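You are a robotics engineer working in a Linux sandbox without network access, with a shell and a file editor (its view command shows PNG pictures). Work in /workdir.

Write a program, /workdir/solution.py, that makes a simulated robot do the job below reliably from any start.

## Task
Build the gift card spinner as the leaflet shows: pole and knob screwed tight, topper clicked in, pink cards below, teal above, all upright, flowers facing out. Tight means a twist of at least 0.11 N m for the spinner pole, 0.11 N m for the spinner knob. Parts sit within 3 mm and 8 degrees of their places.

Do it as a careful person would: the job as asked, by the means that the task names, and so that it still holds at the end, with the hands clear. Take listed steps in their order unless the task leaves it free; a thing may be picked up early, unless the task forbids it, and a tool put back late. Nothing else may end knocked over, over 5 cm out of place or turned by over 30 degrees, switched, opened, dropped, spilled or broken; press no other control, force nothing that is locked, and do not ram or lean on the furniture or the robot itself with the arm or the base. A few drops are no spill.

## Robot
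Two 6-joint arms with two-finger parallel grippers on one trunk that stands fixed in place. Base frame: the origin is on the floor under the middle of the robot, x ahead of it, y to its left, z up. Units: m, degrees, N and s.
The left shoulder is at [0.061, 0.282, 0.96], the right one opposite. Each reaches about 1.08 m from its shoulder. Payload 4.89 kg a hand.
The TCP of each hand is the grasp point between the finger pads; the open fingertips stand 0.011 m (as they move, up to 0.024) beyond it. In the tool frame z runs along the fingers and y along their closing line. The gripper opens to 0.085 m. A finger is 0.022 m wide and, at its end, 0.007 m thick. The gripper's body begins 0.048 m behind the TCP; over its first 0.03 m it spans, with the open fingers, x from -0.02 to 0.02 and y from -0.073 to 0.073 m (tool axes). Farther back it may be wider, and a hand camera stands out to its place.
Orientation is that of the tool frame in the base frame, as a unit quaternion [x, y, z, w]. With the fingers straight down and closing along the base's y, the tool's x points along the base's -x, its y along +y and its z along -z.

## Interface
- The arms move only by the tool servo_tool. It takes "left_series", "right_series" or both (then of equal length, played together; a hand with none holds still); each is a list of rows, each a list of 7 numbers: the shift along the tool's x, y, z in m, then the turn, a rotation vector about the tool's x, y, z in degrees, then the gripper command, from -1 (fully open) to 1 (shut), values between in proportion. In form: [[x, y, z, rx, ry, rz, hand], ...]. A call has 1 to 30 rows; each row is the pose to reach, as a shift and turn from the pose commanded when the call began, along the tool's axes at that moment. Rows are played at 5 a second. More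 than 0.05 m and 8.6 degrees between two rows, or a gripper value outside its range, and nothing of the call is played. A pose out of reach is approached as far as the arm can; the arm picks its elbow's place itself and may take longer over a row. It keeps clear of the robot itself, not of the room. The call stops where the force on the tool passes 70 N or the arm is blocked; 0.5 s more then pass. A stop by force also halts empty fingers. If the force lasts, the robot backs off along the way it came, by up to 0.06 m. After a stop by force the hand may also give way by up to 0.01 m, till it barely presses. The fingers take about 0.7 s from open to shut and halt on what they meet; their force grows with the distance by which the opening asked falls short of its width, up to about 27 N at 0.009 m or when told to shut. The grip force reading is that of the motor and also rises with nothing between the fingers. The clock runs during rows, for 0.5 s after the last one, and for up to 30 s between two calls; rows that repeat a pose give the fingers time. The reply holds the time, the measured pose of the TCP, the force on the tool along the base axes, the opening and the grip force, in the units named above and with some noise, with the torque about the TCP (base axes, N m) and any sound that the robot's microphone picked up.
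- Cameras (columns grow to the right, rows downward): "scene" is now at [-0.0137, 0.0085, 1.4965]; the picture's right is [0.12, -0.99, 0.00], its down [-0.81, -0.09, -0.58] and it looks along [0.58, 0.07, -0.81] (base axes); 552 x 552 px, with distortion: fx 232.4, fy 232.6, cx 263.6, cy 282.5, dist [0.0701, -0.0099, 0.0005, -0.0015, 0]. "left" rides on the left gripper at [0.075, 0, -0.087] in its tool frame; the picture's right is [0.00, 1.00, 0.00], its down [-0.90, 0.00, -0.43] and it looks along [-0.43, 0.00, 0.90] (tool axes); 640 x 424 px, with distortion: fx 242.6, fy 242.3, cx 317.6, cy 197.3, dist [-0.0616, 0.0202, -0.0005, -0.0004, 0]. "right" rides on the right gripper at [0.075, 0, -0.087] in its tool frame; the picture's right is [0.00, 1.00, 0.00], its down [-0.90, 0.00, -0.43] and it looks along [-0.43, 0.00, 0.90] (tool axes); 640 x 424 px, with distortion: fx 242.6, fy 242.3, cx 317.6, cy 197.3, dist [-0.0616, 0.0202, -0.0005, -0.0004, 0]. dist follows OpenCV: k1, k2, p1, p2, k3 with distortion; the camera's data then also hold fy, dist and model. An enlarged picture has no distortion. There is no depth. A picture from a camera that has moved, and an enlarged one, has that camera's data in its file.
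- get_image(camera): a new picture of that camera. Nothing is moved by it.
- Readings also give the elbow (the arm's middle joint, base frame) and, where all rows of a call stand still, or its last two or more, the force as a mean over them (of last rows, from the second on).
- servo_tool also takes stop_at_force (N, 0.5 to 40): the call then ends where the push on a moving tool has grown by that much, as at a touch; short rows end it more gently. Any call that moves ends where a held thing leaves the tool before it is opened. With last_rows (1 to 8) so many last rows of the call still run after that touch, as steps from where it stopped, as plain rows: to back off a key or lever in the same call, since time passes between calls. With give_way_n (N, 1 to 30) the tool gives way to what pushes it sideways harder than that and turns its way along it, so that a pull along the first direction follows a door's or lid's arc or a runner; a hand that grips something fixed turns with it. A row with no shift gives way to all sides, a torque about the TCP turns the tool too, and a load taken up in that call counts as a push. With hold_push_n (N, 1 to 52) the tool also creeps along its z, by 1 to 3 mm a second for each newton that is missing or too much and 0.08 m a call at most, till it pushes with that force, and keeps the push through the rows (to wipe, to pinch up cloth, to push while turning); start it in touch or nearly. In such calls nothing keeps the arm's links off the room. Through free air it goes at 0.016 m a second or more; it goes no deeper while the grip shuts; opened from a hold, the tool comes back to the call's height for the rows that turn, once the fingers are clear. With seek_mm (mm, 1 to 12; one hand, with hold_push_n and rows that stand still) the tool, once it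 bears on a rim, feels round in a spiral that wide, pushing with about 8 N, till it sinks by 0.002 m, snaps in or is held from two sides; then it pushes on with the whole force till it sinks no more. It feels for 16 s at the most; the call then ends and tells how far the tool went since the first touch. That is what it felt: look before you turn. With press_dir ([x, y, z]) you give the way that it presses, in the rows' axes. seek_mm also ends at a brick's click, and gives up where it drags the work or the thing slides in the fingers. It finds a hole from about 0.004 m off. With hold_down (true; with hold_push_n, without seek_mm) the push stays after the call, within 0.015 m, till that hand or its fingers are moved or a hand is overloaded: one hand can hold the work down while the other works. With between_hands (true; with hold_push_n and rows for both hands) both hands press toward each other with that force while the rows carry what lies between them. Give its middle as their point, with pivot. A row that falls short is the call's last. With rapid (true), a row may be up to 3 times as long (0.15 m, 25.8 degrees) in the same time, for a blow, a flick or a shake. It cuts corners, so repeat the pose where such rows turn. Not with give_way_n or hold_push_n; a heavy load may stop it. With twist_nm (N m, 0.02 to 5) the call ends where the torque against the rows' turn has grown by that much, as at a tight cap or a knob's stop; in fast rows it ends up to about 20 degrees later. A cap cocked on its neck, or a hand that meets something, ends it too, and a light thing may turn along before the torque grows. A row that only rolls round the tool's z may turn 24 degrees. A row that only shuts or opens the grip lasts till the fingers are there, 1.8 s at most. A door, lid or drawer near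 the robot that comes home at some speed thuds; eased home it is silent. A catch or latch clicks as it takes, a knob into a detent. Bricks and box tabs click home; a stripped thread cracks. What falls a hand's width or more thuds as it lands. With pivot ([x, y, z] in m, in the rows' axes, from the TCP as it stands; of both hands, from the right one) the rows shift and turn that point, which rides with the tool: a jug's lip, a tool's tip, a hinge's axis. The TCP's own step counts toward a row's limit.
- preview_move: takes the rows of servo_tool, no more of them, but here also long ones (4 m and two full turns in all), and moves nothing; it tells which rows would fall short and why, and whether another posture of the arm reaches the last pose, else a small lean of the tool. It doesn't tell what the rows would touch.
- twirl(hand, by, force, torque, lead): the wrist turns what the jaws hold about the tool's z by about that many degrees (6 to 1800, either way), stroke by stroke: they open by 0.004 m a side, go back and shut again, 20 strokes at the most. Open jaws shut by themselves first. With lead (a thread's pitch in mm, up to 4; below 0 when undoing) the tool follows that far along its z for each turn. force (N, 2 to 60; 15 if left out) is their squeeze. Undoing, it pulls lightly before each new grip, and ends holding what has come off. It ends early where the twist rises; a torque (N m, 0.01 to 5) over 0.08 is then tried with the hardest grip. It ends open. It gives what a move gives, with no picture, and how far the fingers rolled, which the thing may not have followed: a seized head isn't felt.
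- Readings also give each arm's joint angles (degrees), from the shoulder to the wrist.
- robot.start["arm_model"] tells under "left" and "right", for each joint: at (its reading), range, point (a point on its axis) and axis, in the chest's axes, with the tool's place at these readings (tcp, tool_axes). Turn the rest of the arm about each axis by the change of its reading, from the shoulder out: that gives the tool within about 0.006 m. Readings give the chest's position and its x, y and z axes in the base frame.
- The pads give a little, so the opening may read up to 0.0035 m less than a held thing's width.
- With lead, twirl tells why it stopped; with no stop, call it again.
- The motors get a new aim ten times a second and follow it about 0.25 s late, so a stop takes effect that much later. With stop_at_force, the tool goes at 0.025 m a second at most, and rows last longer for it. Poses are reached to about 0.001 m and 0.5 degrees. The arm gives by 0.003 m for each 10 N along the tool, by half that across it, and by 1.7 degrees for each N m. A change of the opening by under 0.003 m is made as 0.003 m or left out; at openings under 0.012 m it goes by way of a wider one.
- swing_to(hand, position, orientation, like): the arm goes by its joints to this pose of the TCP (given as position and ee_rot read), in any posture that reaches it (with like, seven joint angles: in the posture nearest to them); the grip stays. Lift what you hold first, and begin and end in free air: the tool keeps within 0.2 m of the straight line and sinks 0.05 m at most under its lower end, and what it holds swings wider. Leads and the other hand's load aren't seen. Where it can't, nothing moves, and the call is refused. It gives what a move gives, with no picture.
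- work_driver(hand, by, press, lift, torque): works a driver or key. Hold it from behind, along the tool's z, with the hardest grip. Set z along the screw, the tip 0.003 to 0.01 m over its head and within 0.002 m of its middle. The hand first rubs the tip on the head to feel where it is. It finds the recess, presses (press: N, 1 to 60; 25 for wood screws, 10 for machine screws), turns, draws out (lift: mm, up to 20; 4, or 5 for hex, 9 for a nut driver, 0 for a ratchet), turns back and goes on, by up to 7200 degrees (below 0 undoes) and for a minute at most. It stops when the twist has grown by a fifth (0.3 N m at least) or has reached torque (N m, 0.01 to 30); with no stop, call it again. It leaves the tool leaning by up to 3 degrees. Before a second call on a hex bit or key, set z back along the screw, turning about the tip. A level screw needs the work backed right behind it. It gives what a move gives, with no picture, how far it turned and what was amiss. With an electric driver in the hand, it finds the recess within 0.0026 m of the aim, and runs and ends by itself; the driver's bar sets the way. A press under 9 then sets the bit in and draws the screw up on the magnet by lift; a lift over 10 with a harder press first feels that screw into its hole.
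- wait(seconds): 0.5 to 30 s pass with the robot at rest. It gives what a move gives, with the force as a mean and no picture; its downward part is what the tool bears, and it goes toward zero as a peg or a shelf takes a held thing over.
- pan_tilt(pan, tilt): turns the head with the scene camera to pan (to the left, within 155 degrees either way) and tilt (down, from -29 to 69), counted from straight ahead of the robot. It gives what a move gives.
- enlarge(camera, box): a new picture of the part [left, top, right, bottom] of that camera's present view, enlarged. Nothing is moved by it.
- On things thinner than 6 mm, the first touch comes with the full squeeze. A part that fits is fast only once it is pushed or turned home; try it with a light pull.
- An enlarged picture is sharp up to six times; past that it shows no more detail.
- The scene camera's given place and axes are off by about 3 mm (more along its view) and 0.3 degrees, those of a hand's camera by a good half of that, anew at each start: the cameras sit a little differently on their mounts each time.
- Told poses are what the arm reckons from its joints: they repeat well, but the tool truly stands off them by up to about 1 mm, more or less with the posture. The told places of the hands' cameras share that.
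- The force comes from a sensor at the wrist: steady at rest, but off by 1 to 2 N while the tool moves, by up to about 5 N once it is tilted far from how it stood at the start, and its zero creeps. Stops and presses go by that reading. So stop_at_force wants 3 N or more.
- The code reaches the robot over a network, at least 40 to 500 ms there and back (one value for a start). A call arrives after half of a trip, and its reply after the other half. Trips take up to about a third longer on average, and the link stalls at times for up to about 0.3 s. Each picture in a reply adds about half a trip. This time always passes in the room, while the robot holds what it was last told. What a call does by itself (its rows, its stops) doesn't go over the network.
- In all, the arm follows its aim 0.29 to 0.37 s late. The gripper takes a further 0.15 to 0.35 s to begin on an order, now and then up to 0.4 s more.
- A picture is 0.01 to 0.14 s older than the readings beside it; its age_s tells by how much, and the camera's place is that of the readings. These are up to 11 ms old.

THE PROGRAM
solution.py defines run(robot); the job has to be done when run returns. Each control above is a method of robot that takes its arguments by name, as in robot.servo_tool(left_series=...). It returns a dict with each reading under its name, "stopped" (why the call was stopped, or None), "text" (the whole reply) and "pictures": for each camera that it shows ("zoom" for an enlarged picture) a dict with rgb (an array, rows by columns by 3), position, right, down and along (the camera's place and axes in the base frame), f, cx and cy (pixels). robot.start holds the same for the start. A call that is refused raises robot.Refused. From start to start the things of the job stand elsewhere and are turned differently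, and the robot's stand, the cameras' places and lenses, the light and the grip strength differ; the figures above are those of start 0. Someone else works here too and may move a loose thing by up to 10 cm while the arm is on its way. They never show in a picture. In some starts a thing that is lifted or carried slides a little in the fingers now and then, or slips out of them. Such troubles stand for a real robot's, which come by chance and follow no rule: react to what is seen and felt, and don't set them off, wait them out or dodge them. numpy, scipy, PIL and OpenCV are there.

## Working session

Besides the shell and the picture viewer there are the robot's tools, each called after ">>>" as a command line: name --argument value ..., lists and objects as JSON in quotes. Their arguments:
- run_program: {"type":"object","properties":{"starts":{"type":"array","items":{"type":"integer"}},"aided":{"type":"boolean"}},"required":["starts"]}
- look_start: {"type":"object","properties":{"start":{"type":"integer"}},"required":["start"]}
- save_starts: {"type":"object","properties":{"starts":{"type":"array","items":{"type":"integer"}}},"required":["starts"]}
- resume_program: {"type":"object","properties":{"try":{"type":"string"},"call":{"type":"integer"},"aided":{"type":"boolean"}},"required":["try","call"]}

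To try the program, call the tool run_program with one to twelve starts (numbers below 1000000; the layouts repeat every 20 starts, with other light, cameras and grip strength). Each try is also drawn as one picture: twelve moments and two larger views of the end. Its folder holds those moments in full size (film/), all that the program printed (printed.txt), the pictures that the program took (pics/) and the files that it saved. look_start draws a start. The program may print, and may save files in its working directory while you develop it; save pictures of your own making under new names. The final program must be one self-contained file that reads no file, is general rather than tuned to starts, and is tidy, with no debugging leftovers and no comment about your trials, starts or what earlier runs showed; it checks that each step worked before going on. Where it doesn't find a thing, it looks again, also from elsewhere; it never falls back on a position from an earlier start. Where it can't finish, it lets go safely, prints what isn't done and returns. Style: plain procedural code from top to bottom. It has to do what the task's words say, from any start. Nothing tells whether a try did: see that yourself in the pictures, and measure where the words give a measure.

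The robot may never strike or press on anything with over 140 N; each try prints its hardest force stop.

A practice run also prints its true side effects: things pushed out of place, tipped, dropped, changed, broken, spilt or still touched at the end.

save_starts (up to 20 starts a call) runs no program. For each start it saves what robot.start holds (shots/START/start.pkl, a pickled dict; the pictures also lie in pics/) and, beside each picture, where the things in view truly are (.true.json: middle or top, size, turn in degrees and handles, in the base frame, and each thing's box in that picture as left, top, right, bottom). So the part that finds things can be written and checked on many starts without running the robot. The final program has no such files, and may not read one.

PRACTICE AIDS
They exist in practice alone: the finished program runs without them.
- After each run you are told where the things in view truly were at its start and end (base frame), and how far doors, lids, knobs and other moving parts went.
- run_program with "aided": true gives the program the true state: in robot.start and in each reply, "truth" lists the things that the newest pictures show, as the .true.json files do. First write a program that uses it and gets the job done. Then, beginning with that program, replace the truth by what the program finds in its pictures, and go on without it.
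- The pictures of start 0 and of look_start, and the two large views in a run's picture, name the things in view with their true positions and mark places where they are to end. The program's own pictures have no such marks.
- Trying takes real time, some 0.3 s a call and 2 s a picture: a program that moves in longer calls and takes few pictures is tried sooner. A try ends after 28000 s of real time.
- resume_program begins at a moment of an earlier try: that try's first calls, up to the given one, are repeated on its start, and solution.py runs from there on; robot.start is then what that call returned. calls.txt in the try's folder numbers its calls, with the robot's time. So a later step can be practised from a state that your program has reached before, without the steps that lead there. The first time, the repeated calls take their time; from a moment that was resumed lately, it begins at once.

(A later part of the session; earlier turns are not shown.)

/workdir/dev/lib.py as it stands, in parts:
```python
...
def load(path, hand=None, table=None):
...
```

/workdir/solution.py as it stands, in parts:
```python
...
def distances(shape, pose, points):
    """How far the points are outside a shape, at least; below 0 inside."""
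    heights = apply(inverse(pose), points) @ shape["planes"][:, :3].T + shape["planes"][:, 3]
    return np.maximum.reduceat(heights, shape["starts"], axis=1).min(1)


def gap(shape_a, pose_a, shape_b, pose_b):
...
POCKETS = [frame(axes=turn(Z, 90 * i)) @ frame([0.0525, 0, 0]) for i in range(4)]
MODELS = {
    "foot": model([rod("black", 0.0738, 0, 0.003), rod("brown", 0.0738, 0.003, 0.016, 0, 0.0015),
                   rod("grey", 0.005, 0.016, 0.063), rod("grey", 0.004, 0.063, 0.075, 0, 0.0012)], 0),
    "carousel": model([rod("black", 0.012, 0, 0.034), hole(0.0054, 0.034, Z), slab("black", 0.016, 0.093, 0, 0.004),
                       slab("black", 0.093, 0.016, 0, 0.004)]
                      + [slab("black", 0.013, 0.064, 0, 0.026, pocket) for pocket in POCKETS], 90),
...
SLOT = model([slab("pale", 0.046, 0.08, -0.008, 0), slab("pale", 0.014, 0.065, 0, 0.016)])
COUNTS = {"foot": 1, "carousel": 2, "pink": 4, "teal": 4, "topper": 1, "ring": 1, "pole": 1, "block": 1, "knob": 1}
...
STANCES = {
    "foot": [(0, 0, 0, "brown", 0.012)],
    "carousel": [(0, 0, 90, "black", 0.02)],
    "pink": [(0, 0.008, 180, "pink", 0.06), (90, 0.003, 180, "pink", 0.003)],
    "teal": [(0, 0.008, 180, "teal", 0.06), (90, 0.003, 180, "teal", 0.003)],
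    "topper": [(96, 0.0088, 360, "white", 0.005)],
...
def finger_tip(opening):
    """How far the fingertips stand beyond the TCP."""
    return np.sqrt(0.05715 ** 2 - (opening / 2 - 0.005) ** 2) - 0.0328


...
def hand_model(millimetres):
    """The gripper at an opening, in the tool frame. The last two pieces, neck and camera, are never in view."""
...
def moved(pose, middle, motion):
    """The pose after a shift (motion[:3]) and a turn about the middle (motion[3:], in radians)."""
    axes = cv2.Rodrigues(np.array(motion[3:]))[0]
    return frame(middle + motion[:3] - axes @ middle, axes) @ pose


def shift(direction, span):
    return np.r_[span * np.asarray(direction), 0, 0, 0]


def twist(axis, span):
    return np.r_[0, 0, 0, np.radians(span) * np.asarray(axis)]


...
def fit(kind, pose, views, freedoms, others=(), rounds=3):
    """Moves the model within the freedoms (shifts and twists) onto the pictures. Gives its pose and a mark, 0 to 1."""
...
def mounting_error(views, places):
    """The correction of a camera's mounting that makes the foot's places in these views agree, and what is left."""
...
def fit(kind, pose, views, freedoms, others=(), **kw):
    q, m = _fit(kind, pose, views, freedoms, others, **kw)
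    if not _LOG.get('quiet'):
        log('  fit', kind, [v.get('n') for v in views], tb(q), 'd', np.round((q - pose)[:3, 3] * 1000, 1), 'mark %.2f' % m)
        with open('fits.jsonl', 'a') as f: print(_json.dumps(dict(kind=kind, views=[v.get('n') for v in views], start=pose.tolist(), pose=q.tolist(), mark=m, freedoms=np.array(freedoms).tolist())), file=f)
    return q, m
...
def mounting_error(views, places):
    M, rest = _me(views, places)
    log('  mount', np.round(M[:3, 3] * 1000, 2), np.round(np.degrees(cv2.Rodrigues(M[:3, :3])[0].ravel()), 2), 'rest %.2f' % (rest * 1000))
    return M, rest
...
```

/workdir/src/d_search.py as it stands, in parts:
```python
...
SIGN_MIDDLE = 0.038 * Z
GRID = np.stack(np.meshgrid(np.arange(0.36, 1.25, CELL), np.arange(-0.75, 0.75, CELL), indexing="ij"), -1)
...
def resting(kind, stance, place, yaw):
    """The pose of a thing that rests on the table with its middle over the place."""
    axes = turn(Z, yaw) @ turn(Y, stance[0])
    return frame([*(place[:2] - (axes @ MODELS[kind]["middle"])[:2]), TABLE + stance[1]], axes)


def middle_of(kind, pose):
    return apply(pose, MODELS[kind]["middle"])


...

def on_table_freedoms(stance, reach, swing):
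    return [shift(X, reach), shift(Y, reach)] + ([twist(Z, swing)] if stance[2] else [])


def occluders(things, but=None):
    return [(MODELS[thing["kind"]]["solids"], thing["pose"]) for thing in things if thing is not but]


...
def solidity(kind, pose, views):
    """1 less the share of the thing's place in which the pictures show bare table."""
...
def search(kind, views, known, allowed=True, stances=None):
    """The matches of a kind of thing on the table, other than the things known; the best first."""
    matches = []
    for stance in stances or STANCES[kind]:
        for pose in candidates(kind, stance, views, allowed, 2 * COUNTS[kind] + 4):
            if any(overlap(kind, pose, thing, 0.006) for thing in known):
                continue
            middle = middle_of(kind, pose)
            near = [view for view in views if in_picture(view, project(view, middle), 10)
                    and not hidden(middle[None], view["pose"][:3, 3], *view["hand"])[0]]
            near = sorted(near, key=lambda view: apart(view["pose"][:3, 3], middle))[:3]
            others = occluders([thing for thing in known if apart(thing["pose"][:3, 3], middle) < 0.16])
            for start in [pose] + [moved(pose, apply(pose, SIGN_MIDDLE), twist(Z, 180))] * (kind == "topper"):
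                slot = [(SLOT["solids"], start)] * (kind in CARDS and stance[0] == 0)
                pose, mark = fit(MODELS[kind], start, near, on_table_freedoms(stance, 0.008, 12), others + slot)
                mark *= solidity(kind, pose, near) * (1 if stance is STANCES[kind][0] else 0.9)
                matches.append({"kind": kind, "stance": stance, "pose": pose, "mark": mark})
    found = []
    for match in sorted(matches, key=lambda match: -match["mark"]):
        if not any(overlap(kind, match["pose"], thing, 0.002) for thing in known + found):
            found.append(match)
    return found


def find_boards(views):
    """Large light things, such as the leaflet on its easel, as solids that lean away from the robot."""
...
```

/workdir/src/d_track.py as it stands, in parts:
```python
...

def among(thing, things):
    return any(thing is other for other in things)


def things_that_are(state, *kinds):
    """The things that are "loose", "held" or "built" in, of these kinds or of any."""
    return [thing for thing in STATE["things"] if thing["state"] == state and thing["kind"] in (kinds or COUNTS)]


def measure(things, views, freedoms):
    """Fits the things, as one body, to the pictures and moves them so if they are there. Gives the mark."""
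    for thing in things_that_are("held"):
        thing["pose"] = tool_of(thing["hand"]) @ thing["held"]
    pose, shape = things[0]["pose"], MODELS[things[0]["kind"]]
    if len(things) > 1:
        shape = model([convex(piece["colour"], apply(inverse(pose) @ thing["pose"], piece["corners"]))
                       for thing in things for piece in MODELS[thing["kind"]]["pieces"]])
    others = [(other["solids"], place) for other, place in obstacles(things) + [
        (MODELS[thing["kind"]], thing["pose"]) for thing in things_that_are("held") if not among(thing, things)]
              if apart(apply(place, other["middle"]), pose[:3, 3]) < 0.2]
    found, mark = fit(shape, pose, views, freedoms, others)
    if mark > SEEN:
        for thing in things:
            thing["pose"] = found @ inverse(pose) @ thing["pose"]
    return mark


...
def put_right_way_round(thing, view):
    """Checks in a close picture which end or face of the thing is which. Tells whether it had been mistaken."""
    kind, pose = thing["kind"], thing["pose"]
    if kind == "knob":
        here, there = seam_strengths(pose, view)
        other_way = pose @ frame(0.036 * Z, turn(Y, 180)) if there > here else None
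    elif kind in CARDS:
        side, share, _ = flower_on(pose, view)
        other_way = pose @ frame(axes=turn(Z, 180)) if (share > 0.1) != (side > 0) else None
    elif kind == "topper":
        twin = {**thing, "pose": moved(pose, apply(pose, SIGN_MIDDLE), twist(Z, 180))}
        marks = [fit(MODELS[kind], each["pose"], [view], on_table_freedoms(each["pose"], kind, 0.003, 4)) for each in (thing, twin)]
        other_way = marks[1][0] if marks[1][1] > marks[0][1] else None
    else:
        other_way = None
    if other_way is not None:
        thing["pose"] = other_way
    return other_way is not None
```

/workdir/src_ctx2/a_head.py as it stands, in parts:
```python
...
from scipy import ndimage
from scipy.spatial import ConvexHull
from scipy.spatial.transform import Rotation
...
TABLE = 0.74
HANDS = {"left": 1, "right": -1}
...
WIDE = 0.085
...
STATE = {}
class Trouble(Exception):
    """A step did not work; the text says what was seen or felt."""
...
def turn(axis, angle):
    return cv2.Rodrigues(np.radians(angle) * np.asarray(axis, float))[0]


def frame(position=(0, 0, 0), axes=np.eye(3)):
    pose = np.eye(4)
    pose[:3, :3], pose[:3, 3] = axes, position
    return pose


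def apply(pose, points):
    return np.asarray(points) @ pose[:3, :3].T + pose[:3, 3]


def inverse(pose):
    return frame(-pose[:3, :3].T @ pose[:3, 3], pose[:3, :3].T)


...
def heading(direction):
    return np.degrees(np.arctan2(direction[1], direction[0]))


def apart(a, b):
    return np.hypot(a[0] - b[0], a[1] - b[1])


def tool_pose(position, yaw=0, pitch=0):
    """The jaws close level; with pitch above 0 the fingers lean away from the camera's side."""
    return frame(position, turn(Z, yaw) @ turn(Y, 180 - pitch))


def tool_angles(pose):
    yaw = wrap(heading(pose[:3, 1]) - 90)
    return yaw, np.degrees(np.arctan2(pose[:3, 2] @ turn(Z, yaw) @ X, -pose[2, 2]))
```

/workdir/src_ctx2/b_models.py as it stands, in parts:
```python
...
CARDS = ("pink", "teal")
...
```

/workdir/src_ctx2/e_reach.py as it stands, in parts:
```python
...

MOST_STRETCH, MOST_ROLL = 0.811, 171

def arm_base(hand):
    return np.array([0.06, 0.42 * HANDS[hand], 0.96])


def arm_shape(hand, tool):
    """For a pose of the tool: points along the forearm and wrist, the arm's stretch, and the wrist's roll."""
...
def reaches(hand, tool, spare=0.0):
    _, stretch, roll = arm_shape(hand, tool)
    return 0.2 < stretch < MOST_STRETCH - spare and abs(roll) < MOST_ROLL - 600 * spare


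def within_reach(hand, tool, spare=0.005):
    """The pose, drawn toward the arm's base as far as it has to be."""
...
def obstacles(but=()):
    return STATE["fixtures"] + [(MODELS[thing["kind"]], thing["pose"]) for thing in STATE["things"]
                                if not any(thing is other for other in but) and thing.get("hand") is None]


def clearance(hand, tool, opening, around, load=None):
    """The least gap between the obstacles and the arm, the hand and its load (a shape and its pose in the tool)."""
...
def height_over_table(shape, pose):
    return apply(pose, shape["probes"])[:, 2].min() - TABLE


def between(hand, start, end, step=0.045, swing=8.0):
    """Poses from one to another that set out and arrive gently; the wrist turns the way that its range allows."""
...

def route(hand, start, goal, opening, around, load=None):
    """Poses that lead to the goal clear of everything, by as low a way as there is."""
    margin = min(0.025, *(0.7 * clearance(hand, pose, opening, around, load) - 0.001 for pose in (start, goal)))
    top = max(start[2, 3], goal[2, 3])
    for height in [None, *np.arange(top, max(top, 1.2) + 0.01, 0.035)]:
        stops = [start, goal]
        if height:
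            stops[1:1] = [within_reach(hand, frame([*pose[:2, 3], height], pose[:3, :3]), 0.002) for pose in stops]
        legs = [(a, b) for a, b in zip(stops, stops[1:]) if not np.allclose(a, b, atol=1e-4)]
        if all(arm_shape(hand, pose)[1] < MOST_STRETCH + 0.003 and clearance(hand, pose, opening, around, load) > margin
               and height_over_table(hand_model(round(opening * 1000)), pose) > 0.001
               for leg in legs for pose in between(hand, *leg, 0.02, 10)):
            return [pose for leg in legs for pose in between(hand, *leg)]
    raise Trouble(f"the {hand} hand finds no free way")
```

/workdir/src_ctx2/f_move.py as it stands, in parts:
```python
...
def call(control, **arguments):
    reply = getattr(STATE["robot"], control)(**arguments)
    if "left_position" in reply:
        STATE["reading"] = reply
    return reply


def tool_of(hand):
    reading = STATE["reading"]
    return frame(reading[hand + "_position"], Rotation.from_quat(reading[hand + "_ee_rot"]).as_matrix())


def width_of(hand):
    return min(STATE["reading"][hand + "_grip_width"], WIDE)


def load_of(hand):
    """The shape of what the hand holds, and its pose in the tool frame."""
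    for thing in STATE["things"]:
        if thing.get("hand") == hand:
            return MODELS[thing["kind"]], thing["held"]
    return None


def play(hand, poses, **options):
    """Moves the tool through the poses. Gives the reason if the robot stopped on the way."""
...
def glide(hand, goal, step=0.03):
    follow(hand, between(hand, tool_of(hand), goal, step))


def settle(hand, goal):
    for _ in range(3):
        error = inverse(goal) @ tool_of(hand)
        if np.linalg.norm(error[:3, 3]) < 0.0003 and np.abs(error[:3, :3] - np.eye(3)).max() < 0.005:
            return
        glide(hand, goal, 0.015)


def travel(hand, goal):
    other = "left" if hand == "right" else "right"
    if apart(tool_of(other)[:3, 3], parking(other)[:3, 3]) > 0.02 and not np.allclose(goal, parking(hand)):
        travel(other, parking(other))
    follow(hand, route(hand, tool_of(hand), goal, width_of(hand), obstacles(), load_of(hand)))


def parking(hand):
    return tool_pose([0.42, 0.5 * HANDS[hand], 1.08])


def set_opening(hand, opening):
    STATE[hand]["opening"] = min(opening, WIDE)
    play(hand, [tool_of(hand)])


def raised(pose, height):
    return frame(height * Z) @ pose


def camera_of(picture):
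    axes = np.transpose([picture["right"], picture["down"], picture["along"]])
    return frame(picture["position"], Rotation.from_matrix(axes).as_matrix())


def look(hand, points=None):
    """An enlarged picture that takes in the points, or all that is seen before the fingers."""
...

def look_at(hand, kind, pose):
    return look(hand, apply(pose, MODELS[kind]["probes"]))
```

View /workdir/m.png

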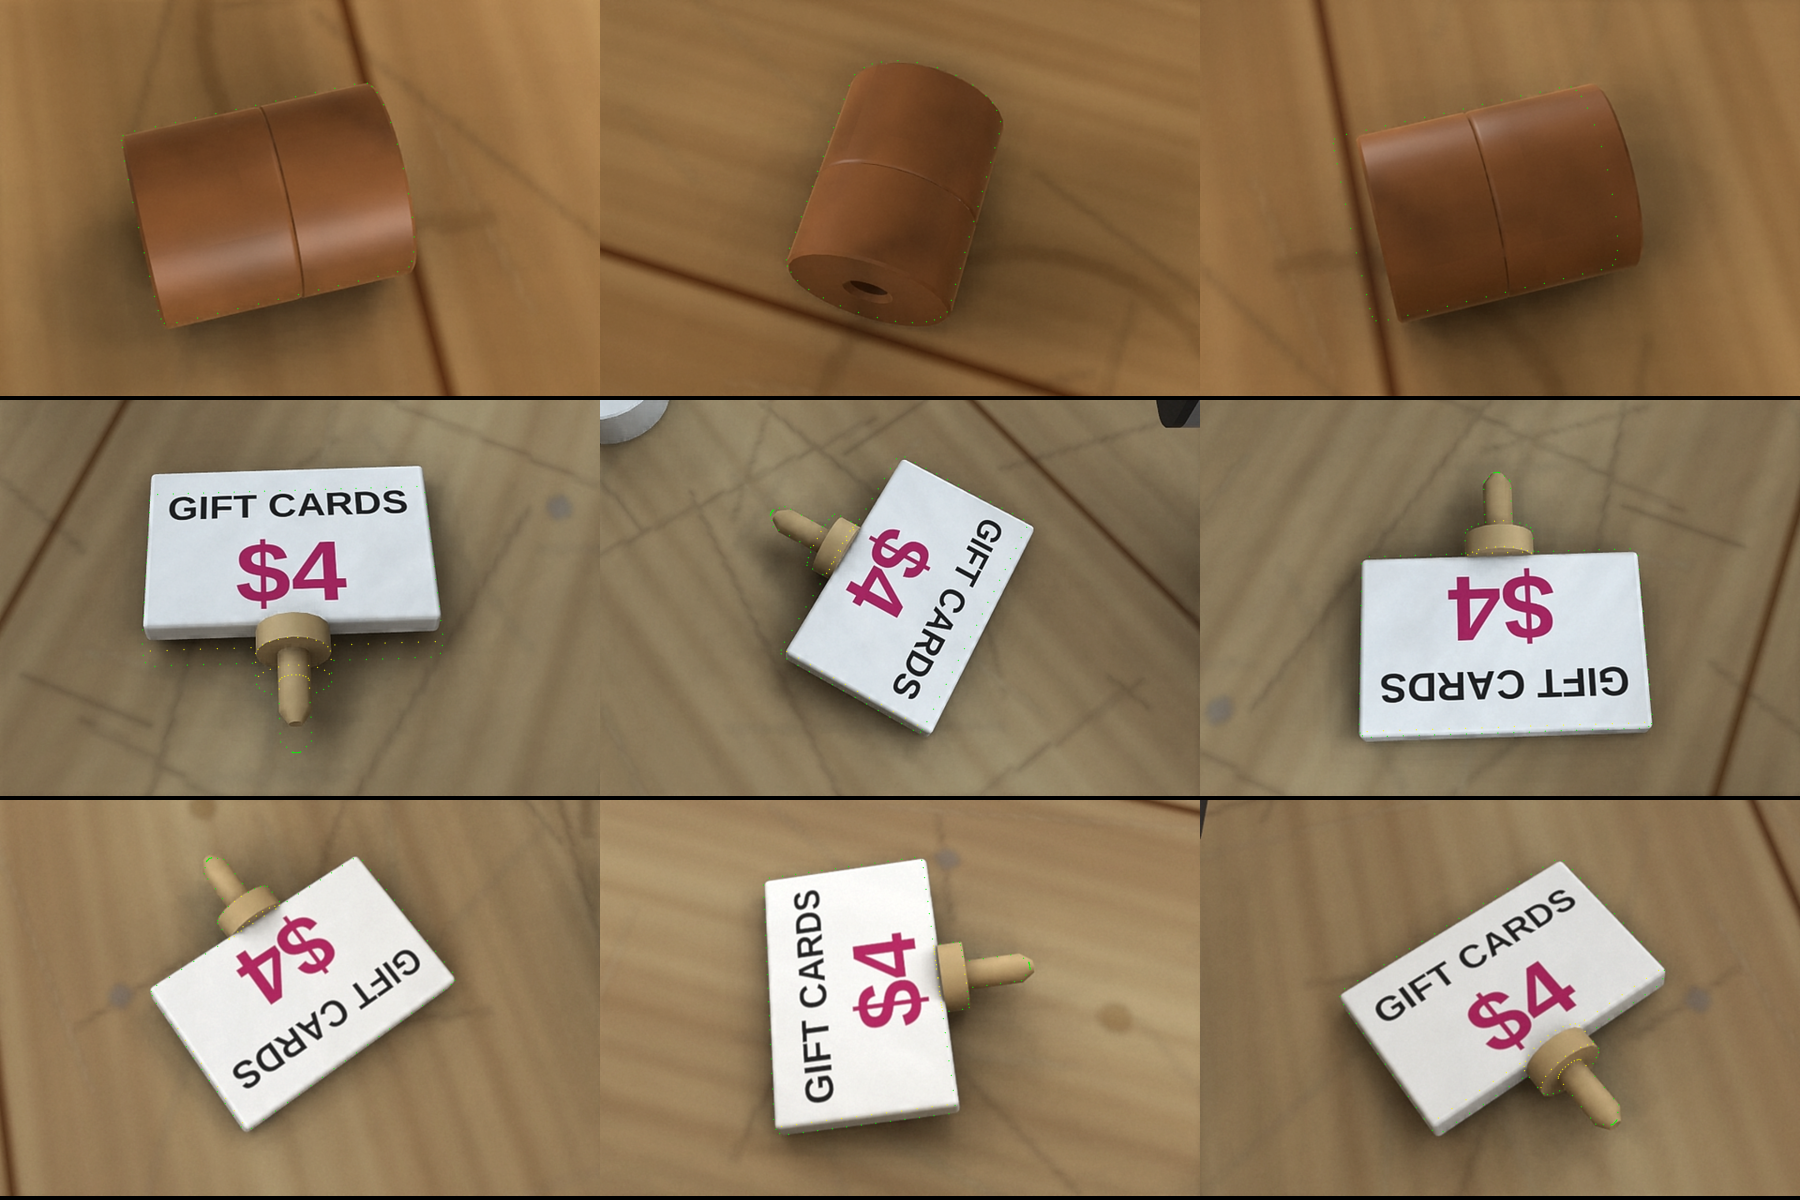

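```bash
cd /workdir; python - <<'E'
p='src/d_search.py'; s=open(p).read()
s=s.replace('''def on_table_freedoms(stance, reach, swing):
    return [shift(X, reach), shift(Y, reach)] + ([twist(Z, swing)] if stance[2] else [])
''','''def spins(kind, pose):
    """Whether the thing, in this pose, looks the same however it is turned about the vertical."""
    return MODELS[kind]["period"] == 0 and abs(pose[2, 2]) > 0.9


def level_freedoms(kind, pose, reach, swing):
    return [shift(X, reach), shift(Y, reach)] + ([] if spins(kind, pose) else [twist(Z, swing)])
''')
s=s.replace('on_table_freedoms(stance, 0.008, 12)','level_freedoms(kind, start, 0.008, 12)')
s=s.replace('{"kind": kind, "stance": stance, "pose": pose, "mark": mark}','{"kind": kind, "pose": pose, "mark": mark, "state": "loose"}')
s=s.replace('''                mark *= solidity(kind, pose, near) * (1 if stance is STANCES[kind][0] else 0.9)
''','''                mark *= (solidity(kind, pose, near) if kind in CARDS else 1) * (1 if stance is STANCES[kind][0] else 0.9)
''')
open(p,'w').write(s)

p='src/d_track.py'; s=open(p).read()
s=s.replace('''def among(''','''SEEN = 0.36


def among(''')
s=s.replace('''        twin = {**thing, "pose": moved(pose, apply(pose, SIGN_MIDDLE), twist(Z, 180))}
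        marks = [fit(MODELS[kind], each["pose"], [view], on_table_freedoms(each["pose"], kind, 0.003, 4)) for each in (thing, twin)]
        other_way = marks[1][0] if marks[1][1] > marks[0][1] else None
''','''        fits = [fit(MODELS[kind], start, [view], level_freedoms(kind, pose, 0.008, 8))
                for start in (pose, moved(pose, apply(pose, SIGN_MIDDLE), twist(Z, 180)))]
        other_way = fits[1][0] if fits[1][1] > fits[0][1] else None
''').replace('share > 0.1','share > 0.28')
s=s.replace('''    others = [(other["solids"], place) for other, place in obstacles(things) + [
        (MODELS[thing["kind"]], thing["pose"]) for thing in things_that_are("held") if not among(thing, things)]
              if apart(apply(place, other["middle"]), pose[:3, 3]) < 0.2]
''','''    others = occluders([thing for thing in STATE["things"] if not among(thing, things)], STATE["slots"], pose[:3, 3])
''')
open(p,'w').write(s)

p='src/d_search.py'; s=open(p).read()
s=s.replace('''def occluders(things, but=None):
    return [(MODELS[thing["kind"]]["solids"], thing["pose"]) for thing in things if thing is not but]
''','''def occluders(things, slots, place):
    """The solids of those things and holders' slots that stand near enough to hide the place."""
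    bodies = [(MODELS[thing["kind"]], thing["pose"]) for thing in things] + [(SLOT, slot) for slot in slots]
    return [(shape["solids"], pose) for shape, pose in bodies if apart(pose[:3, 3], place) < 0.16]
''')
s=s.replace('''            others = occluders([thing for thing in known if apart(thing["pose"][:3, 3], middle) < 0.16])
''','')
s=s.replace('''                slot = [(SLOT["solids"], start)] * (kind in CARDS and stance[0] == 0)
''','''                others = occluders(known, [start] * (kind in CARDS and stance[0] == 0), middle)
''').replace('others + slot)','others)')
open(p,'w').write(s)

p='src/e_reach.py'; s=open(p).read()
s=s.replace('''    return STATE["fixtures"] + [(MODELS[thing["kind"]], thing["pose"]) for thing in STATE["things"]
                                if not any(thing is other for other in but) and thing.get("hand") is None]
''','''    return (STATE["boards"] + [(SLOT, slot) for slot in STATE["slots"]]
            + [(MODELS[thing["kind"]], thing["pose"]) for thing in STATE["things"]
               if thing["state"] != "held" and not among(thing, but)])
''')
i=s.index('def route(')
s=s[:i]+'''def route(hand, start, goal, opening, load):
    """Poses that lead to the goal: straight if there is room, else up, across as low as there is room, and down."""
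    around, shape = obstacles(), hand_model(round(opening * 1000))

    def free(a, b, margin):
        return all(arm_shape(hand, pose)[1] < MOST_STRETCH + 0.003
                   and clearance(hand, pose, opening, around, load) > margin
                   and min(height_over_table(shape, pose), height_over_table(load[0], pose @ load[1]) if load else 1)
                   > min(margin, 0.015) for pose in between(hand, a, b, 0.02, 10))

    margins = [min(ROOM, 0.6 * clearance(hand, pose, opening, around, load) - 0.002) for pose in (start, goal)]
    if free(start, goal, ROOM):
        return between(hand, start, goal)
    for height in np.arange(max(start[2, 3], goal[2, 3]), 1.25, 0.015):
        up, down = (within_reach(hand, frame([*pose[:2, 3], height], pose[:3, :3]), 0.002) for pose in (start, goal))
        if free(up, down, ROOM) and free(start, up, min(margins[0], 0.001)) and free(down, goal, margins[1]):
            return (between(hand, start, up, 0.03) + [up] + between(hand, up, down) + [down]
                    + between(hand, down, goal, 0.025))
    raise Trouble(f"the {hand} hand finds no free way")


'''
s=s.replace('MOST_STRETCH, MOST_ROLL = 0.811, 171','MOST_STRETCH, MOST_ROLL, ROOM = 0.811, 171, 0.02')
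open(p,'w').write(s)

p='src/f_move.py'; s=open(p).read()
s=s.replace('''    for thing in STATE["things"]:
        if thing.get("hand") == hand:
''','''    for thing in things_that_are("held"):
        if thing["hand"] == hand:
''')
i=s.index('def settle('); j=s.index('def travel(')
s=s[:i]+'''def creep(hand, goal, force=5):
    """Moves slowly toward the goal. Gives the reason if the tool met something on the way."""
    start = tool_of(hand)
    rows = int(np.linalg.norm(goal[:3, 3] - start[:3, 3]) / 0.003) + 1
    return play(hand, [frame(place, goal[:3, :3]) for place in np.linspace(start[:3, 3], goal[:3, 3], rows + 1)[1:]]
                + [goal], stop_at_force=force)


'''+s[j:]
s=s.replace('width_of(hand), obstacles(), load_of(hand)))','width_of(hand), load_of(hand)))')
s=s.replace('''def look_at(hand, kind, pose):
    return look(hand, apply(pose, MODELS[kind]["probes"]))
''','''def look_at(hand, *things):
    for thing in things_that_are("held"):
        thing["pose"] = tool_of(thing["hand"]) @ thing["held"]
    return look(hand, np.vstack([apply(thing["pose"], MODELS[thing["kind"]]["probes"]) for thing in things]))
''')
open(p,'w').write(s)
p='src/d_track.py'; s=open(p).read()
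s=s.replace('''    for thing in things_that_are("held"):
        thing["pose"] = tool_of(thing["hand"]) @ thing["held"]
''','')
open(p,'w').write(s)
E
cat > src/g_survey.py <<'E'
# ---------------------------------------------------------------- getting to know the table

# Where the left hand stands to survey the table (x, y, yaw, pitch); the right hand stands opposite.
LOOKOUTS = [(0.6, 0.08, 0, 0), (0.58, 0.36, 0, 5), (0.78, 0.34, 0, 5), (0.8, 0.38, -130, 0), (0.75, 0.1, -50, 0)]


def view_from(hand, x, y, yaw=0, pitch=0, height=1.08):
    tool = within_reach(hand, tool_pose([x, y * HANDS[hand], height], yaw * HANDS[hand], pitch))
    while clearance(hand, tool, WIDE, obstacles()) < ROOM and tool[0, 3] > 0.4:
        tool[0, 3] -= 0.01
    travel(hand, tool)
    return look(hand)


def survey(variant):
    """Pictures of the whole table, taken from other places for each variant."""
    views = []
    for hand in HANDS:
        set_opening(hand, WIDE)
        views += [view_from(hand, x - 0.04 * variant, y + 0.07 * variant, yaw + 25 * variant, pitch)
                  for x, y, yaw, pitch in LOOKOUTS]
    return views


def calibrate(hand, foot):
    """Finds how the hand's camera truly sits, from pictures of the foot with the wrist turned and raised."""
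    ahead, views, places = heading(foot["pose"][:3, 3] - arm_base(hand)), [], []
    for yaw, height in ((-90, 1.03), (-90, 0.92), (0, 0.92), (90, 0.92), (90, 1.03)):
        tool = within_reach(hand, tool_pose([*foot["pose"][:2, 3], height], ahead + yaw), 0.02)
        while clearance(hand, tool, WIDE, obstacles()) < 0.015 and tool[0, 3] > 0.5:
            tool[0, 3] -= 0.01
        travel(hand, tool)
        views.append(look_at(hand, foot))
        pose, mark = fit(MODELS["foot"], foot["pose"], views[-1:], [shift(axis, 0.009) for axis in (X, Y, Z)])
        if mark < 0.42:
            return False
        places.append(pose[:3, 3])
    correction, rest = mounting_error(views, places)
    if rest < 0.002:
        STATE[hand]["correction"] = STATE[hand]["correction"] @ correction
    return rest < 0.002


def get_bearings():
    for hand in HANDS:
        for attempt in range(4):
            views = [view_from(hand, 0.66 + 0.04 * attempt, 0.06 + 0.05 * attempt), view_from(hand, 0.76, 0.1, 0, 10)]
            STATE["boards"] = find_boards(views)
            feet = search("foot", views, [])
            if feet and feet[0]["mark"] > 0.3 and calibrate(hand, feet[0]):
                break
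        else:
            raise Trouble("the foot is not to be found")


def missing():
    kinds = [thing["kind"] for thing in STATE["things"]]
    return {kind: count - kinds.count(kind) for kind, count in COUNTS.items() if kinds.count(kind) < count}


def forget(thing):
    STATE["things"] = [other for other in STATE["things"] if other is not thing]


def search_area():
    """The cells of the grid that an arm reaches and that no board covers."""
    cells = np.c_[GRID.reshape(-1, 2), np.full(GRID[..., 0].size, TABLE + 0.001)]
    area = np.min([np.linalg.norm(cells - arm_base(hand), axis=1) for hand in HANDS], axis=0) < 1.1
    for board in STATE["boards"]:
        area &= distances(*board, cells) > 0
    return area.reshape(GRID.shape[:2])


def take_stock():
    """Surveys the table, from more places if need be, till each thing that is missing has been found."""
    known, views = list(STATE["things"]), []
    for variant in (0, 1, -1):
        if not missing():
            break
        views += survey(variant)
        STATE["things"], STATE["boards"] = list(known), find_boards(views)
        for kind, count in missing().items():
            matches = search(kind, views, STATE["things"], search_area())[:count]
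            STATE["things"] += [match for match in matches if match["mark"] > FOUND]
    for card in things_that_are("loose", *CARDS):
        if not among(card, known) and card["pose"][2, 2] > 0.9:
            card["pose"] = card["pose"] @ frame(axes=turn(Z, 180 * (card["pose"][0, 0] > 0)))
            STATE["slots"].append(card["pose"])
    if set(missing()) - {"block"}:
        raise Trouble("not to be found: " + ", ".join(missing()))
    if STATE["table"] is None:
        STATE["table"] = ConvexHull(footprints(obstacles()[len(STATE["boards"]):])).equations


def begin(robot):
    STATE.update(robot=robot, reading=robot.start, things=[], boards=[], slots=[], table=None)
    for hand in HANDS:
        picture = robot.start["pictures"][hand]
        STATE[hand] = {"opening": WIDE, "table colour": None, "correction": np.eye(4),
                       "lens": {"f": picture["f"], "centre": np.array([picture["cx"], picture["cy"]])},
                       "camera": inverse(tool_of(hand)) @ camera_of(picture)}


E
sed -i 's/^SEEN = 0.36/# The marks above which a thing counts as found in a survey, and as seen in a close picture.\nFOUND, SEEN = 0.22, 0.36/' src/d_track.py
cat > src/h_plan.py <<'E'
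# ---------------------------------------------------------------- planning how to carry a thing

# For each kind of thing: the height on its z at which the pads take it, and its width there.
GRIPS = {"foot": (0.048, 0.01), "carousel": (0.027, 0.024), "pink": (0.066, 0.056), "teal": (0.066, 0.056),
         "topper": (0.042, 0.0555), "ring": (0.0155, 0.03), "pole": (0.074, 0.025), "knob": (0.024, 0.028)}
# For each part: how far it slides from its first touch to its seat, how much of that is screwed or pressed,
# and by how much the fingers may lean while they put it in.
FITTINGS = {"ring": (0.059, 0, 0), "carousel": (0.047, 0, 0), "pole": (0.012, 0.005, 0), "knob": (0.012, 0.007, 0),
            "pink": (0.022, 0, 50), "teal": (0.022, 0, 50), "topper": (0.014, 0.004, 65)}
SLACK = 0.016


def fingertips(kind, tool):
    """The height of the lowest corner of the fingertips, when they hold the thing."""
    return apply(tool, [(x, 0, finger_tip(GRIPS[kind][1])) for x in (-0.011, 0.011)])[:, 2].min()


def grip_pose(kind, pose, yaw, pitch):
    height, width = GRIPS[kind]
    tool = tool_pose(apply(pose, height * Z), yaw, pitch) @ frame((0.012 - finger_tip(width)) * Z)
    return raised(tool, max(0, TABLE + 0.0015 - fingertips(kind, tool)))


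def rise_over(kind, pose, tool):
    """How far the tool has to rise for the fingertips to be over the thing."""
    return apply(pose, MODELS[kind]["probes"])[:, 2].max() + 0.012 - fingertips(kind, tool)


def strain(hand, tool, rise):
    """A cost for how hard the pose is on the arm; infinite if it, or the pose that much over it, is out of reach."""
    if not (reaches(hand, tool, 0.004) and reaches(hand, raised(tool, rise), 0.004)):
        return np.inf
    _, stretch, roll = arm_shape(hand, tool)
    return (tool_angles(tool)[1] / 30) ** 2 + (roll / 170) ** 4 + (stretch / 0.8) ** 12


def crowding(hand, tool, kind, around):
    room = min(clearance(hand, tool, GRIPS[kind][1] + SLACK, around), 0.03)
    return 0.02 / room if room > 0.002 else np.inf


def grips_for(thing):
    """The grips that can be had on the thing as it is: cost, hand, and the tool's pose in the thing's frame."""
    kind, pose = thing["kind"], thing["pose"]
    if thing["state"] == "held":
        return [(0, thing["hand"], inverse(thing["held"]))]
    step, grips = MODELS[kind]["period"] or (30 if spins(kind, pose) else 180), []
    around, fingers = obstacles([thing]), hand_model(round(1000 * (GRIPS[kind][1] + SLACK)))
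    for yaw, pitch in itertools.product(range(0, 360, step), range(-50, 41, 10)):
        tool = grip_pose(kind, pose, heading(pose[:3, 1]) - 90 + yaw, pitch)
        if gap(fingers, tool, MODELS[kind], pose) > 0.002:
            for hand in HANDS:
                cost = strain(hand, tool, rise_over(kind, pose, tool))
                cost += crowding(hand, tool, kind, around) if cost < np.inf else 0
                grips += [(cost, hand, inverse(pose) @ tool)] * int(cost < np.inf)
    return grips


def best_way(thing, grips, goals):
    """The cheapest way to take the thing to one of the goals with one grip; its cost is infinite if there is none.
    A goal is the thing that it is to sit on, or None for the table, and the pose relative to that."""
    kind, ways = thing["kind"], []
    for (cost, hand, grip), (host, seat) in itertools.product(grips, goals):
        tool = (host["pose"] if host else np.eye(4)) @ seat @ grip
        lean = FITTINGS[kind][2] if host else 42
        if abs(tool[2, 1]) < 0.1 and abs(tool_angles(tool)[1]) < lean + 9 and fingertips(kind, tool) > TABLE:
            rise = FITTINGS[kind][0] + 0.012 if host else 0.03
            ways.append({"cost": cost + strain(hand, tool, rise), "thing": thing, "hand": hand, "grip": grip,
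                         "host": host, "seat": seat, "rise": rise, "tool": tool})
    best, around = {"cost": np.inf}, obstacles([thing])
    for way in sorted(ways, key=lambda way: way["cost"]):
        if way["cost"] + 0.6 >= best["cost"]:
            break
        way["cost"] += crowding(way["hand"], way["tool"], kind, around)
        best = cheapest([best, way])
    return best


def cheapest(ways):
    return min(ways, key=lambda way: way["cost"], default={"cost": np.inf})


def footprints(bodies):
    return np.vstack([apply(pose, shape["probes"])[:, :2] for shape, pose in bodies])


def table_cells(inset):
    """Places that are surely on the table, for they lie among the things that stood on it."""
    cells = GRID[::3, ::3].reshape(-1, 2)
    return cells[(cells @ STATE["table"][:, :2].T + STATE["table"][:, 2]).max(1) < -inset]


def free_spots(thing, reserved):
    """A few places within easy reach where the thing has room, the best first."""
    cells, radius = table_cells(0.015), np.linalg.norm(MODELS[thing["kind"]]["probes"][:, :2], axis=1).max()
    room = cKDTree(footprints(obstacles([thing]) + reserved)).query(cells)[0] - radius
    reach = np.min([np.linalg.norm(cells - arm_base(hand)[:2], axis=1) for hand in HANDS], axis=0)
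    worth = np.minimum(room, 0.1) - 0.05 * np.linalg.norm(cells - thing["pose"][:2, 3], axis=1)
    worth[(room < max(0.018, 0.045 - radius)) | (reach > 0.84) | (reach < 0.5)] = -np.inf
    worth -= 0.5 * np.maximum(reach - 0.74, 0)
    spots = []
    while len(spots) < 6 and worth.max() > -np.inf:
        spots.append(cells[worth.argmax()])
        worth[np.linalg.norm(cells - spots[-1], axis=1) < 0.07] = -np.inf
    return spots


def places_to_rest(thing, reserved):
    """For one spot after another, groups of like goals. Cards go into the holders' empty slots."""
    kind = thing["kind"]
    if kind in CARDS:
        yield [[(None, slot @ frame(axes=turn(Z, yaw)))] for slot in STATE["slots"] for yaw in (0, 180)
               if all(apart(slot[:3, 3], card["pose"][:3, 3]) > 0.03 for card in things_that_are("loose", *CARDS))]
        return
    for spot in free_spots(thing, reserved):
        groups = []
        for stance in STANCES[kind][:2 if kind == "knob" else 1]:
            goals = [(None, resting(kind, stance, spot, yaw)) for yaw in range(0, 360, 30)]
            groups += [[goal] for goal in goals] if stance[0] else [goals]
        yield groups


def way_to_table(thing, onward=(), reserved=()):
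    """The best way to set the thing down with room round it; if possible so that it can go on to the onward goals."""
    grips, best = grips_for(thing), {"cost": np.inf}
    for groups in places_to_rest(thing, list(reserved)):
        for way in (best_way(thing, grips, goals) for goals in groups):
            if onward and way["cost"] < best["cost"]:
                now = dict(thing)
                thing.update(pose=way["seat"], state="loose")
                way["cost"] += min(best_way(thing, grips_for(thing), onward)["cost"], 100)
                thing.update(now)
            best = cheapest([best, way])
        if best["cost"] < 20:
            break
    if best["cost"] == np.inf:
        raise Trouble(f"no hand can take the {thing['kind']} anywhere")
    return best


def place_for_foot(foot):
    """The nearest place at which both arms reach all round the spinner, and the loose parts that are in its way."""
    cells = np.vstack([foot["pose"][:2, 3], table_cells(0.02)])
    parts = things_that_are("loose", "carousel", "ring", "pole", "knob", "topper")
    in_way = np.array([np.linalg.norm(cells - middle_of(part["kind"], part["pose"])[:2], axis=1)
                       < (0.15 if part["kind"] == "carousel" else 0.122) for part in parts])
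    reach = np.max([np.linalg.norm(cells - arm_base(hand)[:2], axis=1) for hand in HANDS], axis=0)
    room = cKDTree(footprints(obstacles([foot, *parts]))).query(cells)[0]
    cost = (np.linalg.norm(cells - cells[0], axis=1) + 0.2 * in_way.sum(0) + 20 * np.maximum(reach - 0.8, 0)
            + 100 * np.maximum(0.095 - room, 0))
    cost[0] -= 0.12
    best = cost.argmin()
    return cells[best], [part for part, flags in zip(parts, in_way) if flags[best]]


E
cat > src/i_handle.py <<'E'
# ---------------------------------------------------------------- handling

def find_closely(hand, thing, reach, swing):
    """Measures a loose thing anew in a close picture, which it gives."""
    view = look_at(hand, thing)
    if measure([thing], [view], level_freedoms(thing["kind"], thing["pose"], reach, swing)) < SEEN:
        forget(thing)
        raise Trouble(f"the {thing['kind']} is not where it was")
    return view


def pick_up(way):
    """Tells whether it took the thing; it does not if the thing turns out to lie the other way round."""
    thing, hand, grip = way["thing"], way["hand"], way["grip"]
    kind, width = thing["kind"], GRIPS[thing["kind"]][1]
    rise = rise_over(kind, thing["pose"], thing["pose"] @ grip)
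    set_opening(hand, width + SLACK)
    travel(hand, raised(thing["pose"] @ grip, rise))
    if put_right_way_round(thing, find_closely(hand, thing, 0.012, 15)):
        return False
    glide(hand, raised(thing["pose"] @ grip, rise))
    touch = creep(hand, thing["pose"] @ grip)
    find_closely(hand, thing, 0.005, 6)
    miss = inverse(thing["pose"] @ grip) @ tool_of(hand)
    if np.linalg.norm(miss[:3, 3]) > 0.005:
        raise Trouble(f"the fingers do not get round the {kind}: {touch}")
    if np.linalg.norm(miss[:3, 3]) > 0.0012:
        creep(hand, thing["pose"] @ grip)
    set_opening(hand, max(width - 0.012, 0))
    if not -0.005 < width_of(hand) - width < 0.003:
        raise Trouble(f"the jaws read {width_of(hand):.3f} m on the {kind}")
    held, meant = inverse(tool_of(hand)) @ thing["pose"], inverse(grip)
    thing.update(state="held", hand=hand, held=frame([held[0, 3], meant[1, 3], held[2, 3]], meant[:3, :3]))
    draw_out(hand)
    return True


def draw_out(hand):
    """Raises the hand straight up till it and its load are clear of what is round them."""
    for rise in np.arange(0.02, 0.1, 0.01):
        tool = raised(tool_of(hand), rise)
        if clearance(hand, tool, width_of(hand), obstacles(), load_of(hand)) > 0.006 or not reaches(hand, tool, 0.003):
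            break
    glide(hand, tool, 0.008)


def check_hold(thing, view):
    """Measures how the thing sits in the fingers, where it may have slid."""
    tool = tool_of(thing["hand"])
    freedoms = [shift(tool[:3, 0], 0.008), shift(tool[:3, 2], 0.008), twist(tool[:3, 1], 12)]
    if measure([thing], [view], freedoms) < 0.8 * SEEN:
        raise Trouble(f"the {thing['kind']} is not seen in the fingers")
    thing["held"] = inverse(tool) @ thing["pose"]


def tier_of(carousel):
    return [carousel] + [thing for thing in STATE["things"] if thing.get("host") is carousel and thing["kind"] in CARDS]


def sight_spinner(view):
    """Measures where the spinner's axis is, and how its topmost carousel is turned."""
    built = things_that_are("built")
    carousels = sorted(things_that_are("built", "carousel"), key=lambda thing: -thing["pose"][2, 3])
    measure(built, [view], [shift(X, 0.008), shift(Y, 0.008)])
    if carousels:
        measure(tier_of(carousels[0]), [view], [twist(Z, 30)])
    if measure(built, [view], [shift(X, 0.002), shift(Y, 0.002)]) < 0.8 * SEEN:
        raise Trouble("the spinner is not where it was")


def goal_of(way):
    """The tool's pose that puts the thing, as it sits in the fingers now, at its goal."""
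    return (way["host"]["pose"] if way["host"] else np.eye(4)) @ way["seat"] @ inverse(way["thing"]["held"])


def bring_over(way):
    """Carries the thing over its goal and lines it up by what the camera shows."""
    thing, hand = way["thing"], way["hand"]
    travel(hand, raised(goal_of(way), way["rise"]))
    for _ in range(3):
        check_hold(thing, look_at(hand, thing))
        if way["host"]:
            sight_spinner(look_at(hand, *things_that_are("built")))
        step = inverse(tool_of(hand)) @ raised(goal_of(way), way["rise"])
        glide(hand, raised(goal_of(way), way["rise"]), 0.01)
        if np.linalg.norm(step[:3, 3]) < 0.004:
            break


def slide_in(way):
    """Lowers the part onto its seat, and feels for the opening where it bears on a rim."""
    hand, kind = way["hand"], way["thing"]["kind"]
    goal = raised(goal_of(way), FITTINGS[kind][1])
    for _ in range(3):
        creep(hand, frame([*tool_of(hand)[:2, 3], goal[2, 3] - 0.002], goal[:3, :3]), 4)
        if tool_of(hand)[2, 3] < goal[2, 3] + 0.0025:
            return
        play(hand, [tool_of(hand)] * 3, hold_push_n=8, seek_mm=3, press_dir=(-tool_of(hand)[2, :3]).tolist())
    if tool_of(hand)[2, 3] > goal[2, 3] + 0.0025:
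        raise Trouble(f"the {kind} does not go in")


def let_go(thing):
    hand, kind = thing["hand"], thing["kind"]
    thing.update(state="loose", pose=tool_of(hand) @ thing["held"])
    set_opening(hand, GRIPS[kind][1] + SLACK)
    glide(hand, within_reach(hand, raised(tool_of(hand), rise_over(kind, thing["pose"], tool_of(hand))), 0), 0.012)


def screw_tight(hand):
    for _ in range(5):
        stopped = call("twirl", hand=hand, by=1800, force=20, torque=0.2, lead=1.25)["stopped"]
        STATE[hand]["opening"] = width_of(hand)
        if stopped:
            return "torque" in stopped
    return False


def press_home(hand, topper):
    """Presses on the sign's top edge with the shut fingertips."""
    top, yaw = apply(topper["pose"], 0.055 * Z), heading(topper["pose"][:3, 0])
    tool = min((tool_pose(top + finger_tip(0) * Z, yaw + half) for half in (0, 180)),
               key=lambda tool: abs(arm_shape(hand, tool)[2]))
    travel(hand, raised(tool, 0.02))
    set_opening(hand, 0)
    creep(hand, raised(tool, -0.004))
    play(hand, [tool_of(hand)] * 15, hold_push_n=35)
    glide(hand, raised(tool, 0.03), 0.012)


def height_off_seat(hand, thing, pose):
    """Looks at the spinner and tells how far the part stands over its seat; None if it is not seen there."""
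    sight_spinner(look_at(hand, thing, *things_that_are("built")))
    thing["pose"] = pose()
    freedoms = [shift(Z, 0.015)] + [shift(thing["pose"][:3, 0], 0.002), twist(thing["pose"][:3, 1], 5)] * (thing["kind"] in CARDS)
    seat = thing["pose"][2, 3]
    return thing["pose"][2, 3] - seat if measure([thing], [look_at(hand, thing)], freedoms) > 0.8 * SEEN else None


def carry(way):
    """Takes the thing to its goal. Tells whether it is now built in."""
    thing, hand, host = way["thing"], way["hand"], way["host"]
    kind = thing["kind"]
    if thing["state"] != "held" and not pick_up(way):
        return False
    bring_over(way)
    if not host:
        creep(hand, raised(goal_of(way), -0.004), 4)
        if tool_of(hand)[2, 3] > goal_of(way)[2, 3] + 0.005:
            raise Trouble(f"the {kind} meets something over the table")
        let_go(thing)
        thing["pose"] = way["seat"]
        return False
    slide_in(way)
    tight = screw_tight(hand) if kind in ("pole", "knob") else True
    let_go(thing)
    if kind == "topper":
        press_home(hand, thing)
    height = height_off_seat(hand, thing, lambda: host["pose"] @ way["seat"])
    if height is None:
        forget(thing)
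        raise Trouble(f"the {kind} is not seen on the spinner")
    if abs(height) > 0.002 or not tight:
        raise Trouble(f"the {kind} is not home: it stands {1000 * height:.0f} mm over its seat")
    thing.update(state="built", host=host, pose=host["pose"] @ way["seat"])
    return True


E
cat > src/j_job.py <<'E'
# ---------------------------------------------------------------- the job

ORDER = ["ring", "carousel", "pole"] + ["pink"] * 4 + ["carousel", "knob"] + ["teal"] * 4 + ["topper"]
SEATS = {"ring": 0.016, "carousel": 0.028, "pole": 0.063, "knob": 0.178}


def set_up_foot():
    """One step toward a foot that stands where both arms reach round it. Tells whether it stands there."""
    foot = next(thing for thing in STATE["things"] if thing["kind"] == "foot")
    spot, in_way = place_for_foot(foot)
    goals = [(None, resting("foot", STANCES["foot"][0], spot, yaw)) for yaw in range(0, 360, 30)]
    held = things_that_are("held")
    if foot["state"] == "loose" and apart(spot, foot["pose"][:3, 3]) < 0.004 and not in_way and not held:
        foot["state"] = "built"
        return True
    thing = (held + in_way + [foot])[0]
    way = best_way(foot, grips_for(foot), goals) if thing is foot else {"cost": np.inf}
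    carry(way if way["cost"] < np.inf else way_to_table(thing, reserved=[(MODELS["foot"], goals[0][1])]))
    return False


def seats_for(kind):
    """The goals for the next part of a kind, in one list for each place that is still empty."""
    foot, carousels = things_that_are("built", "foot")[0], things_that_are("built", "carousel")
    top = max(carousels, key=lambda thing: thing["pose"][2, 3], default=None)
    if kind in CARDS:
        return [[(top, raised(pocket, 0.004))] for pocket in POCKETS
                if all(apart(apply(top["pose"], pocket[:3, 3]), card["pose"][:3, 3]) > 0.02 for card in tier_of(top))]
    if kind == "topper" or kind == "carousel" and top:
        height = 0.0565 if kind == "topper" else 0.115
        return [[(top, frame(height * Z, turn(Z, yaw))) for yaw in range(0, 360, 90)]]
    return [[(foot, frame(SEATS[kind] * Z, turn(Z, yaw))) for yaw in range(0, 360, 30)]]


def add_part(kind):
    """One step toward the next part: into its place if one grip does that, else onto a handier spot.
    Of several places, it fills first the one that the fewest parts can reach. Tells whether the part is in."""
    things, places = things_that_are("held") or things_that_are("loose", kind), seats_for(kind)
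    grips = [grips_for(thing) for thing in things]
    ways = [[best_way(thing, its, goals) for thing, its in zip(things, grips)] for goals in places]
    ways = [[way for way in row if way["cost"] < np.inf] for row in ways]
    if any(ways):
        return carry(cheapest(min(filter(None, ways), key=lambda row: sum(way["cost"] < 12 for way in row))))
    return carry(way_to_table(max(zip(things, grips), key=lambda pair: len(pair[1]))[0], sum(places, [])))


def back_off():
    """After a mishap: finds out what the hands still hold, and raises them."""
    for hand in HANDS:
        for thing in things_that_are("held"):
            if thing["hand"] == hand and abs(width_of(hand) - GRIPS[thing["kind"]][1]) > 0.006:
                forget(thing)
        if not load_of(hand) and STATE[hand]["opening"] < width_of(hand) + 0.002:
            set_opening(hand, width_of(hand) + SLACK)
        if tool_of(hand)[2, 3] < 1.05:
            draw_out(hand)


def keep_at(step, *arguments):
    """Repeats a step till it tells that it is done."""
    reason = "it takes too many moves"
    for _ in range(10):
        try:
            take_stock()
            if step(*arguments):
                return
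        except Trouble as trouble:
            reason = str(trouble)
            print("Trying again:", reason)
            back_off()
    raise Trouble(reason)


def run(robot):
    begin(robot)
    try:
        get_bearings()
        keep_at(set_up_foot)
        for kind in ORDER:
            keep_at(add_part, kind)
        print("The spinner is built.")
    except (Trouble, robot.Refused) as trouble:
        print("Not done:", ", ".join(ORDER[max(len(things_that_are("built")) - 1, 0):]), "-", trouble)
    for hand in HANDS:
        travel(hand, parking(hand))
E
sed -i 's/from scipy.spatial import ConvexHull/from scipy.spatial import ConvexHull, cKDTree/' src/a_head.py
./build.sh; python -m pyflakes solution.py 2>/dev/null | head; cat dev/fake.py; head -c 1500 runs/011_start0/calls.txt; ls runs/011_start0 | head -20
```

```text
1321 solution.py
# offline check of reach model against the start readings
exec(open('/workdir/dev/lib.py').read())
import pickle
for s in (0,4,9):
    st=pickle.load(open(f'shots/{s}/start.pkl','rb')); STATE['reading']=st
    for h in HANDS:
        p,stretch,roll=arm_shape(h,tool_of(h)); print(p[0]-st[h+'_elbow'],stretch,roll,st[h+'_joint angles'][-1])
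STATE.update(things=[],fixtures=[])
t0=time.time(); r=route('left',tool_of('left'),tool_pose([.7,0,.8],-150,30),.085,[(MODELS['foot'],frame([.7,.1,.74]))]); print(len(r),time.time()-t0)
d=[inverse(a)@b for a,b in zip(r,r[1:])]; print(max(np.linalg.norm(x[:3,3]) for x in d),max(np.degrees(Rotation.from_matrix(x[:3,:3]).magnitude()) for x in d))
print({k:(len(m['probes']),len(m['planes'])) for k,m in MODELS.items()},len(hand_model(85)['probes']))
for r in ('runs/010_start1','runs/010_start10'):
    vs=[load(f'{r}/sv_{h}{i}',h) for h in HANDS for i in range(3)]
    for sh,_ in find_boards(vs): print(sh['pieces'][0]['corners'][sh['pieces'][0]['corners'][:,2]<.8][:,:2].round(2).tolist())
1 3.3 s servo_tool
2 6.3 s servo_tool
3 6.6 s enlarge
4 8.9 s servo_tool
5 9.2 s enlarge
6 15.2 s servo_tool
7 15.5 s enlarge
8 17.9 s servo_tool
9 18.1 s enlarge
10 22.8 s servo_tool
11 23.1 s enlarge
12 27.7 s servo_tool
13 28.0 s enlarge
14 30.4 s servo_tool
15 30.7 s enlarge
16 35.8 s servo_tool
17 40.1 s servo_tool
18 40.4 s enlarge
19 42.8 s servo_tool
20 43.1 s enlarge
21 47.5 s servo_tool
22 47.8 s enlarge
23 50.2 s servo_tool
24 50.5 s enlarge
25 55.2 s servo_tool
26 55.5 s enlarge
27 60.1 s servo_tool
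28 60.4 s enlarge
29 62.9 s servo_tool
30 63.2 s enlarge
31 68.8 s servo_tool
32 71.8 s servo_tool
33 72.1 s enlarge
34 75.0 s servo_tool
35 75.3 s enlarge
36 78.5 s servo_tool
37 78.8 s enlarge
38 83.3 s servo_tool
39 86.1 s servo_tool
40 86.4 s enlarge
41 89.3 s servo_tool
42 89.6 s enlarge
43 92.8 s servo_tool
44 93.1 s enlarge
45 105.4 s servo_tool
46 106.9 s servo_tool
47 108.5 s servo_tool
48 110.1 s servo_tool
49 110.4 s enlarge
50 116.0 s servo_tool
51 117.7 s servo_tool
52 119.3 s servo_tool
53 120.8 s servo_tool
54 121.2 s enlarge
55 124.8 s servo_tool
56 126.4 s servo_tool
57 126.7 s enlarge
58 132.2 s servo_tool
59 136.7 s servo_tool
60 138.3 s servo_tool
61 139.8 s servo_tool
62 141.4 s servo_tool
63 141.7 s enlarge
64 147.3 s servo_tool
65 147.6 s enlarge
66 151.2 s servo_tool
67 152.8 s servo_tool
68 154.4 s servo_tool
69 155.9 s servo_tool
70 156.2 s enlarge
71 161.4 s servo_tool
72 166.0 s servo_tool
73 167.6 s servo_tool
74 169.2 s servo_tool
75 170.7calls.txt
film
film.png
fits.jsonl
log.txt
pics
printed.txt
solution.py
v003.json
v005.json
v007.json
v009.json
v011.json
v013.json
v015.json
v018.json
v020.json
v022.json
v024.json
v026.json
```

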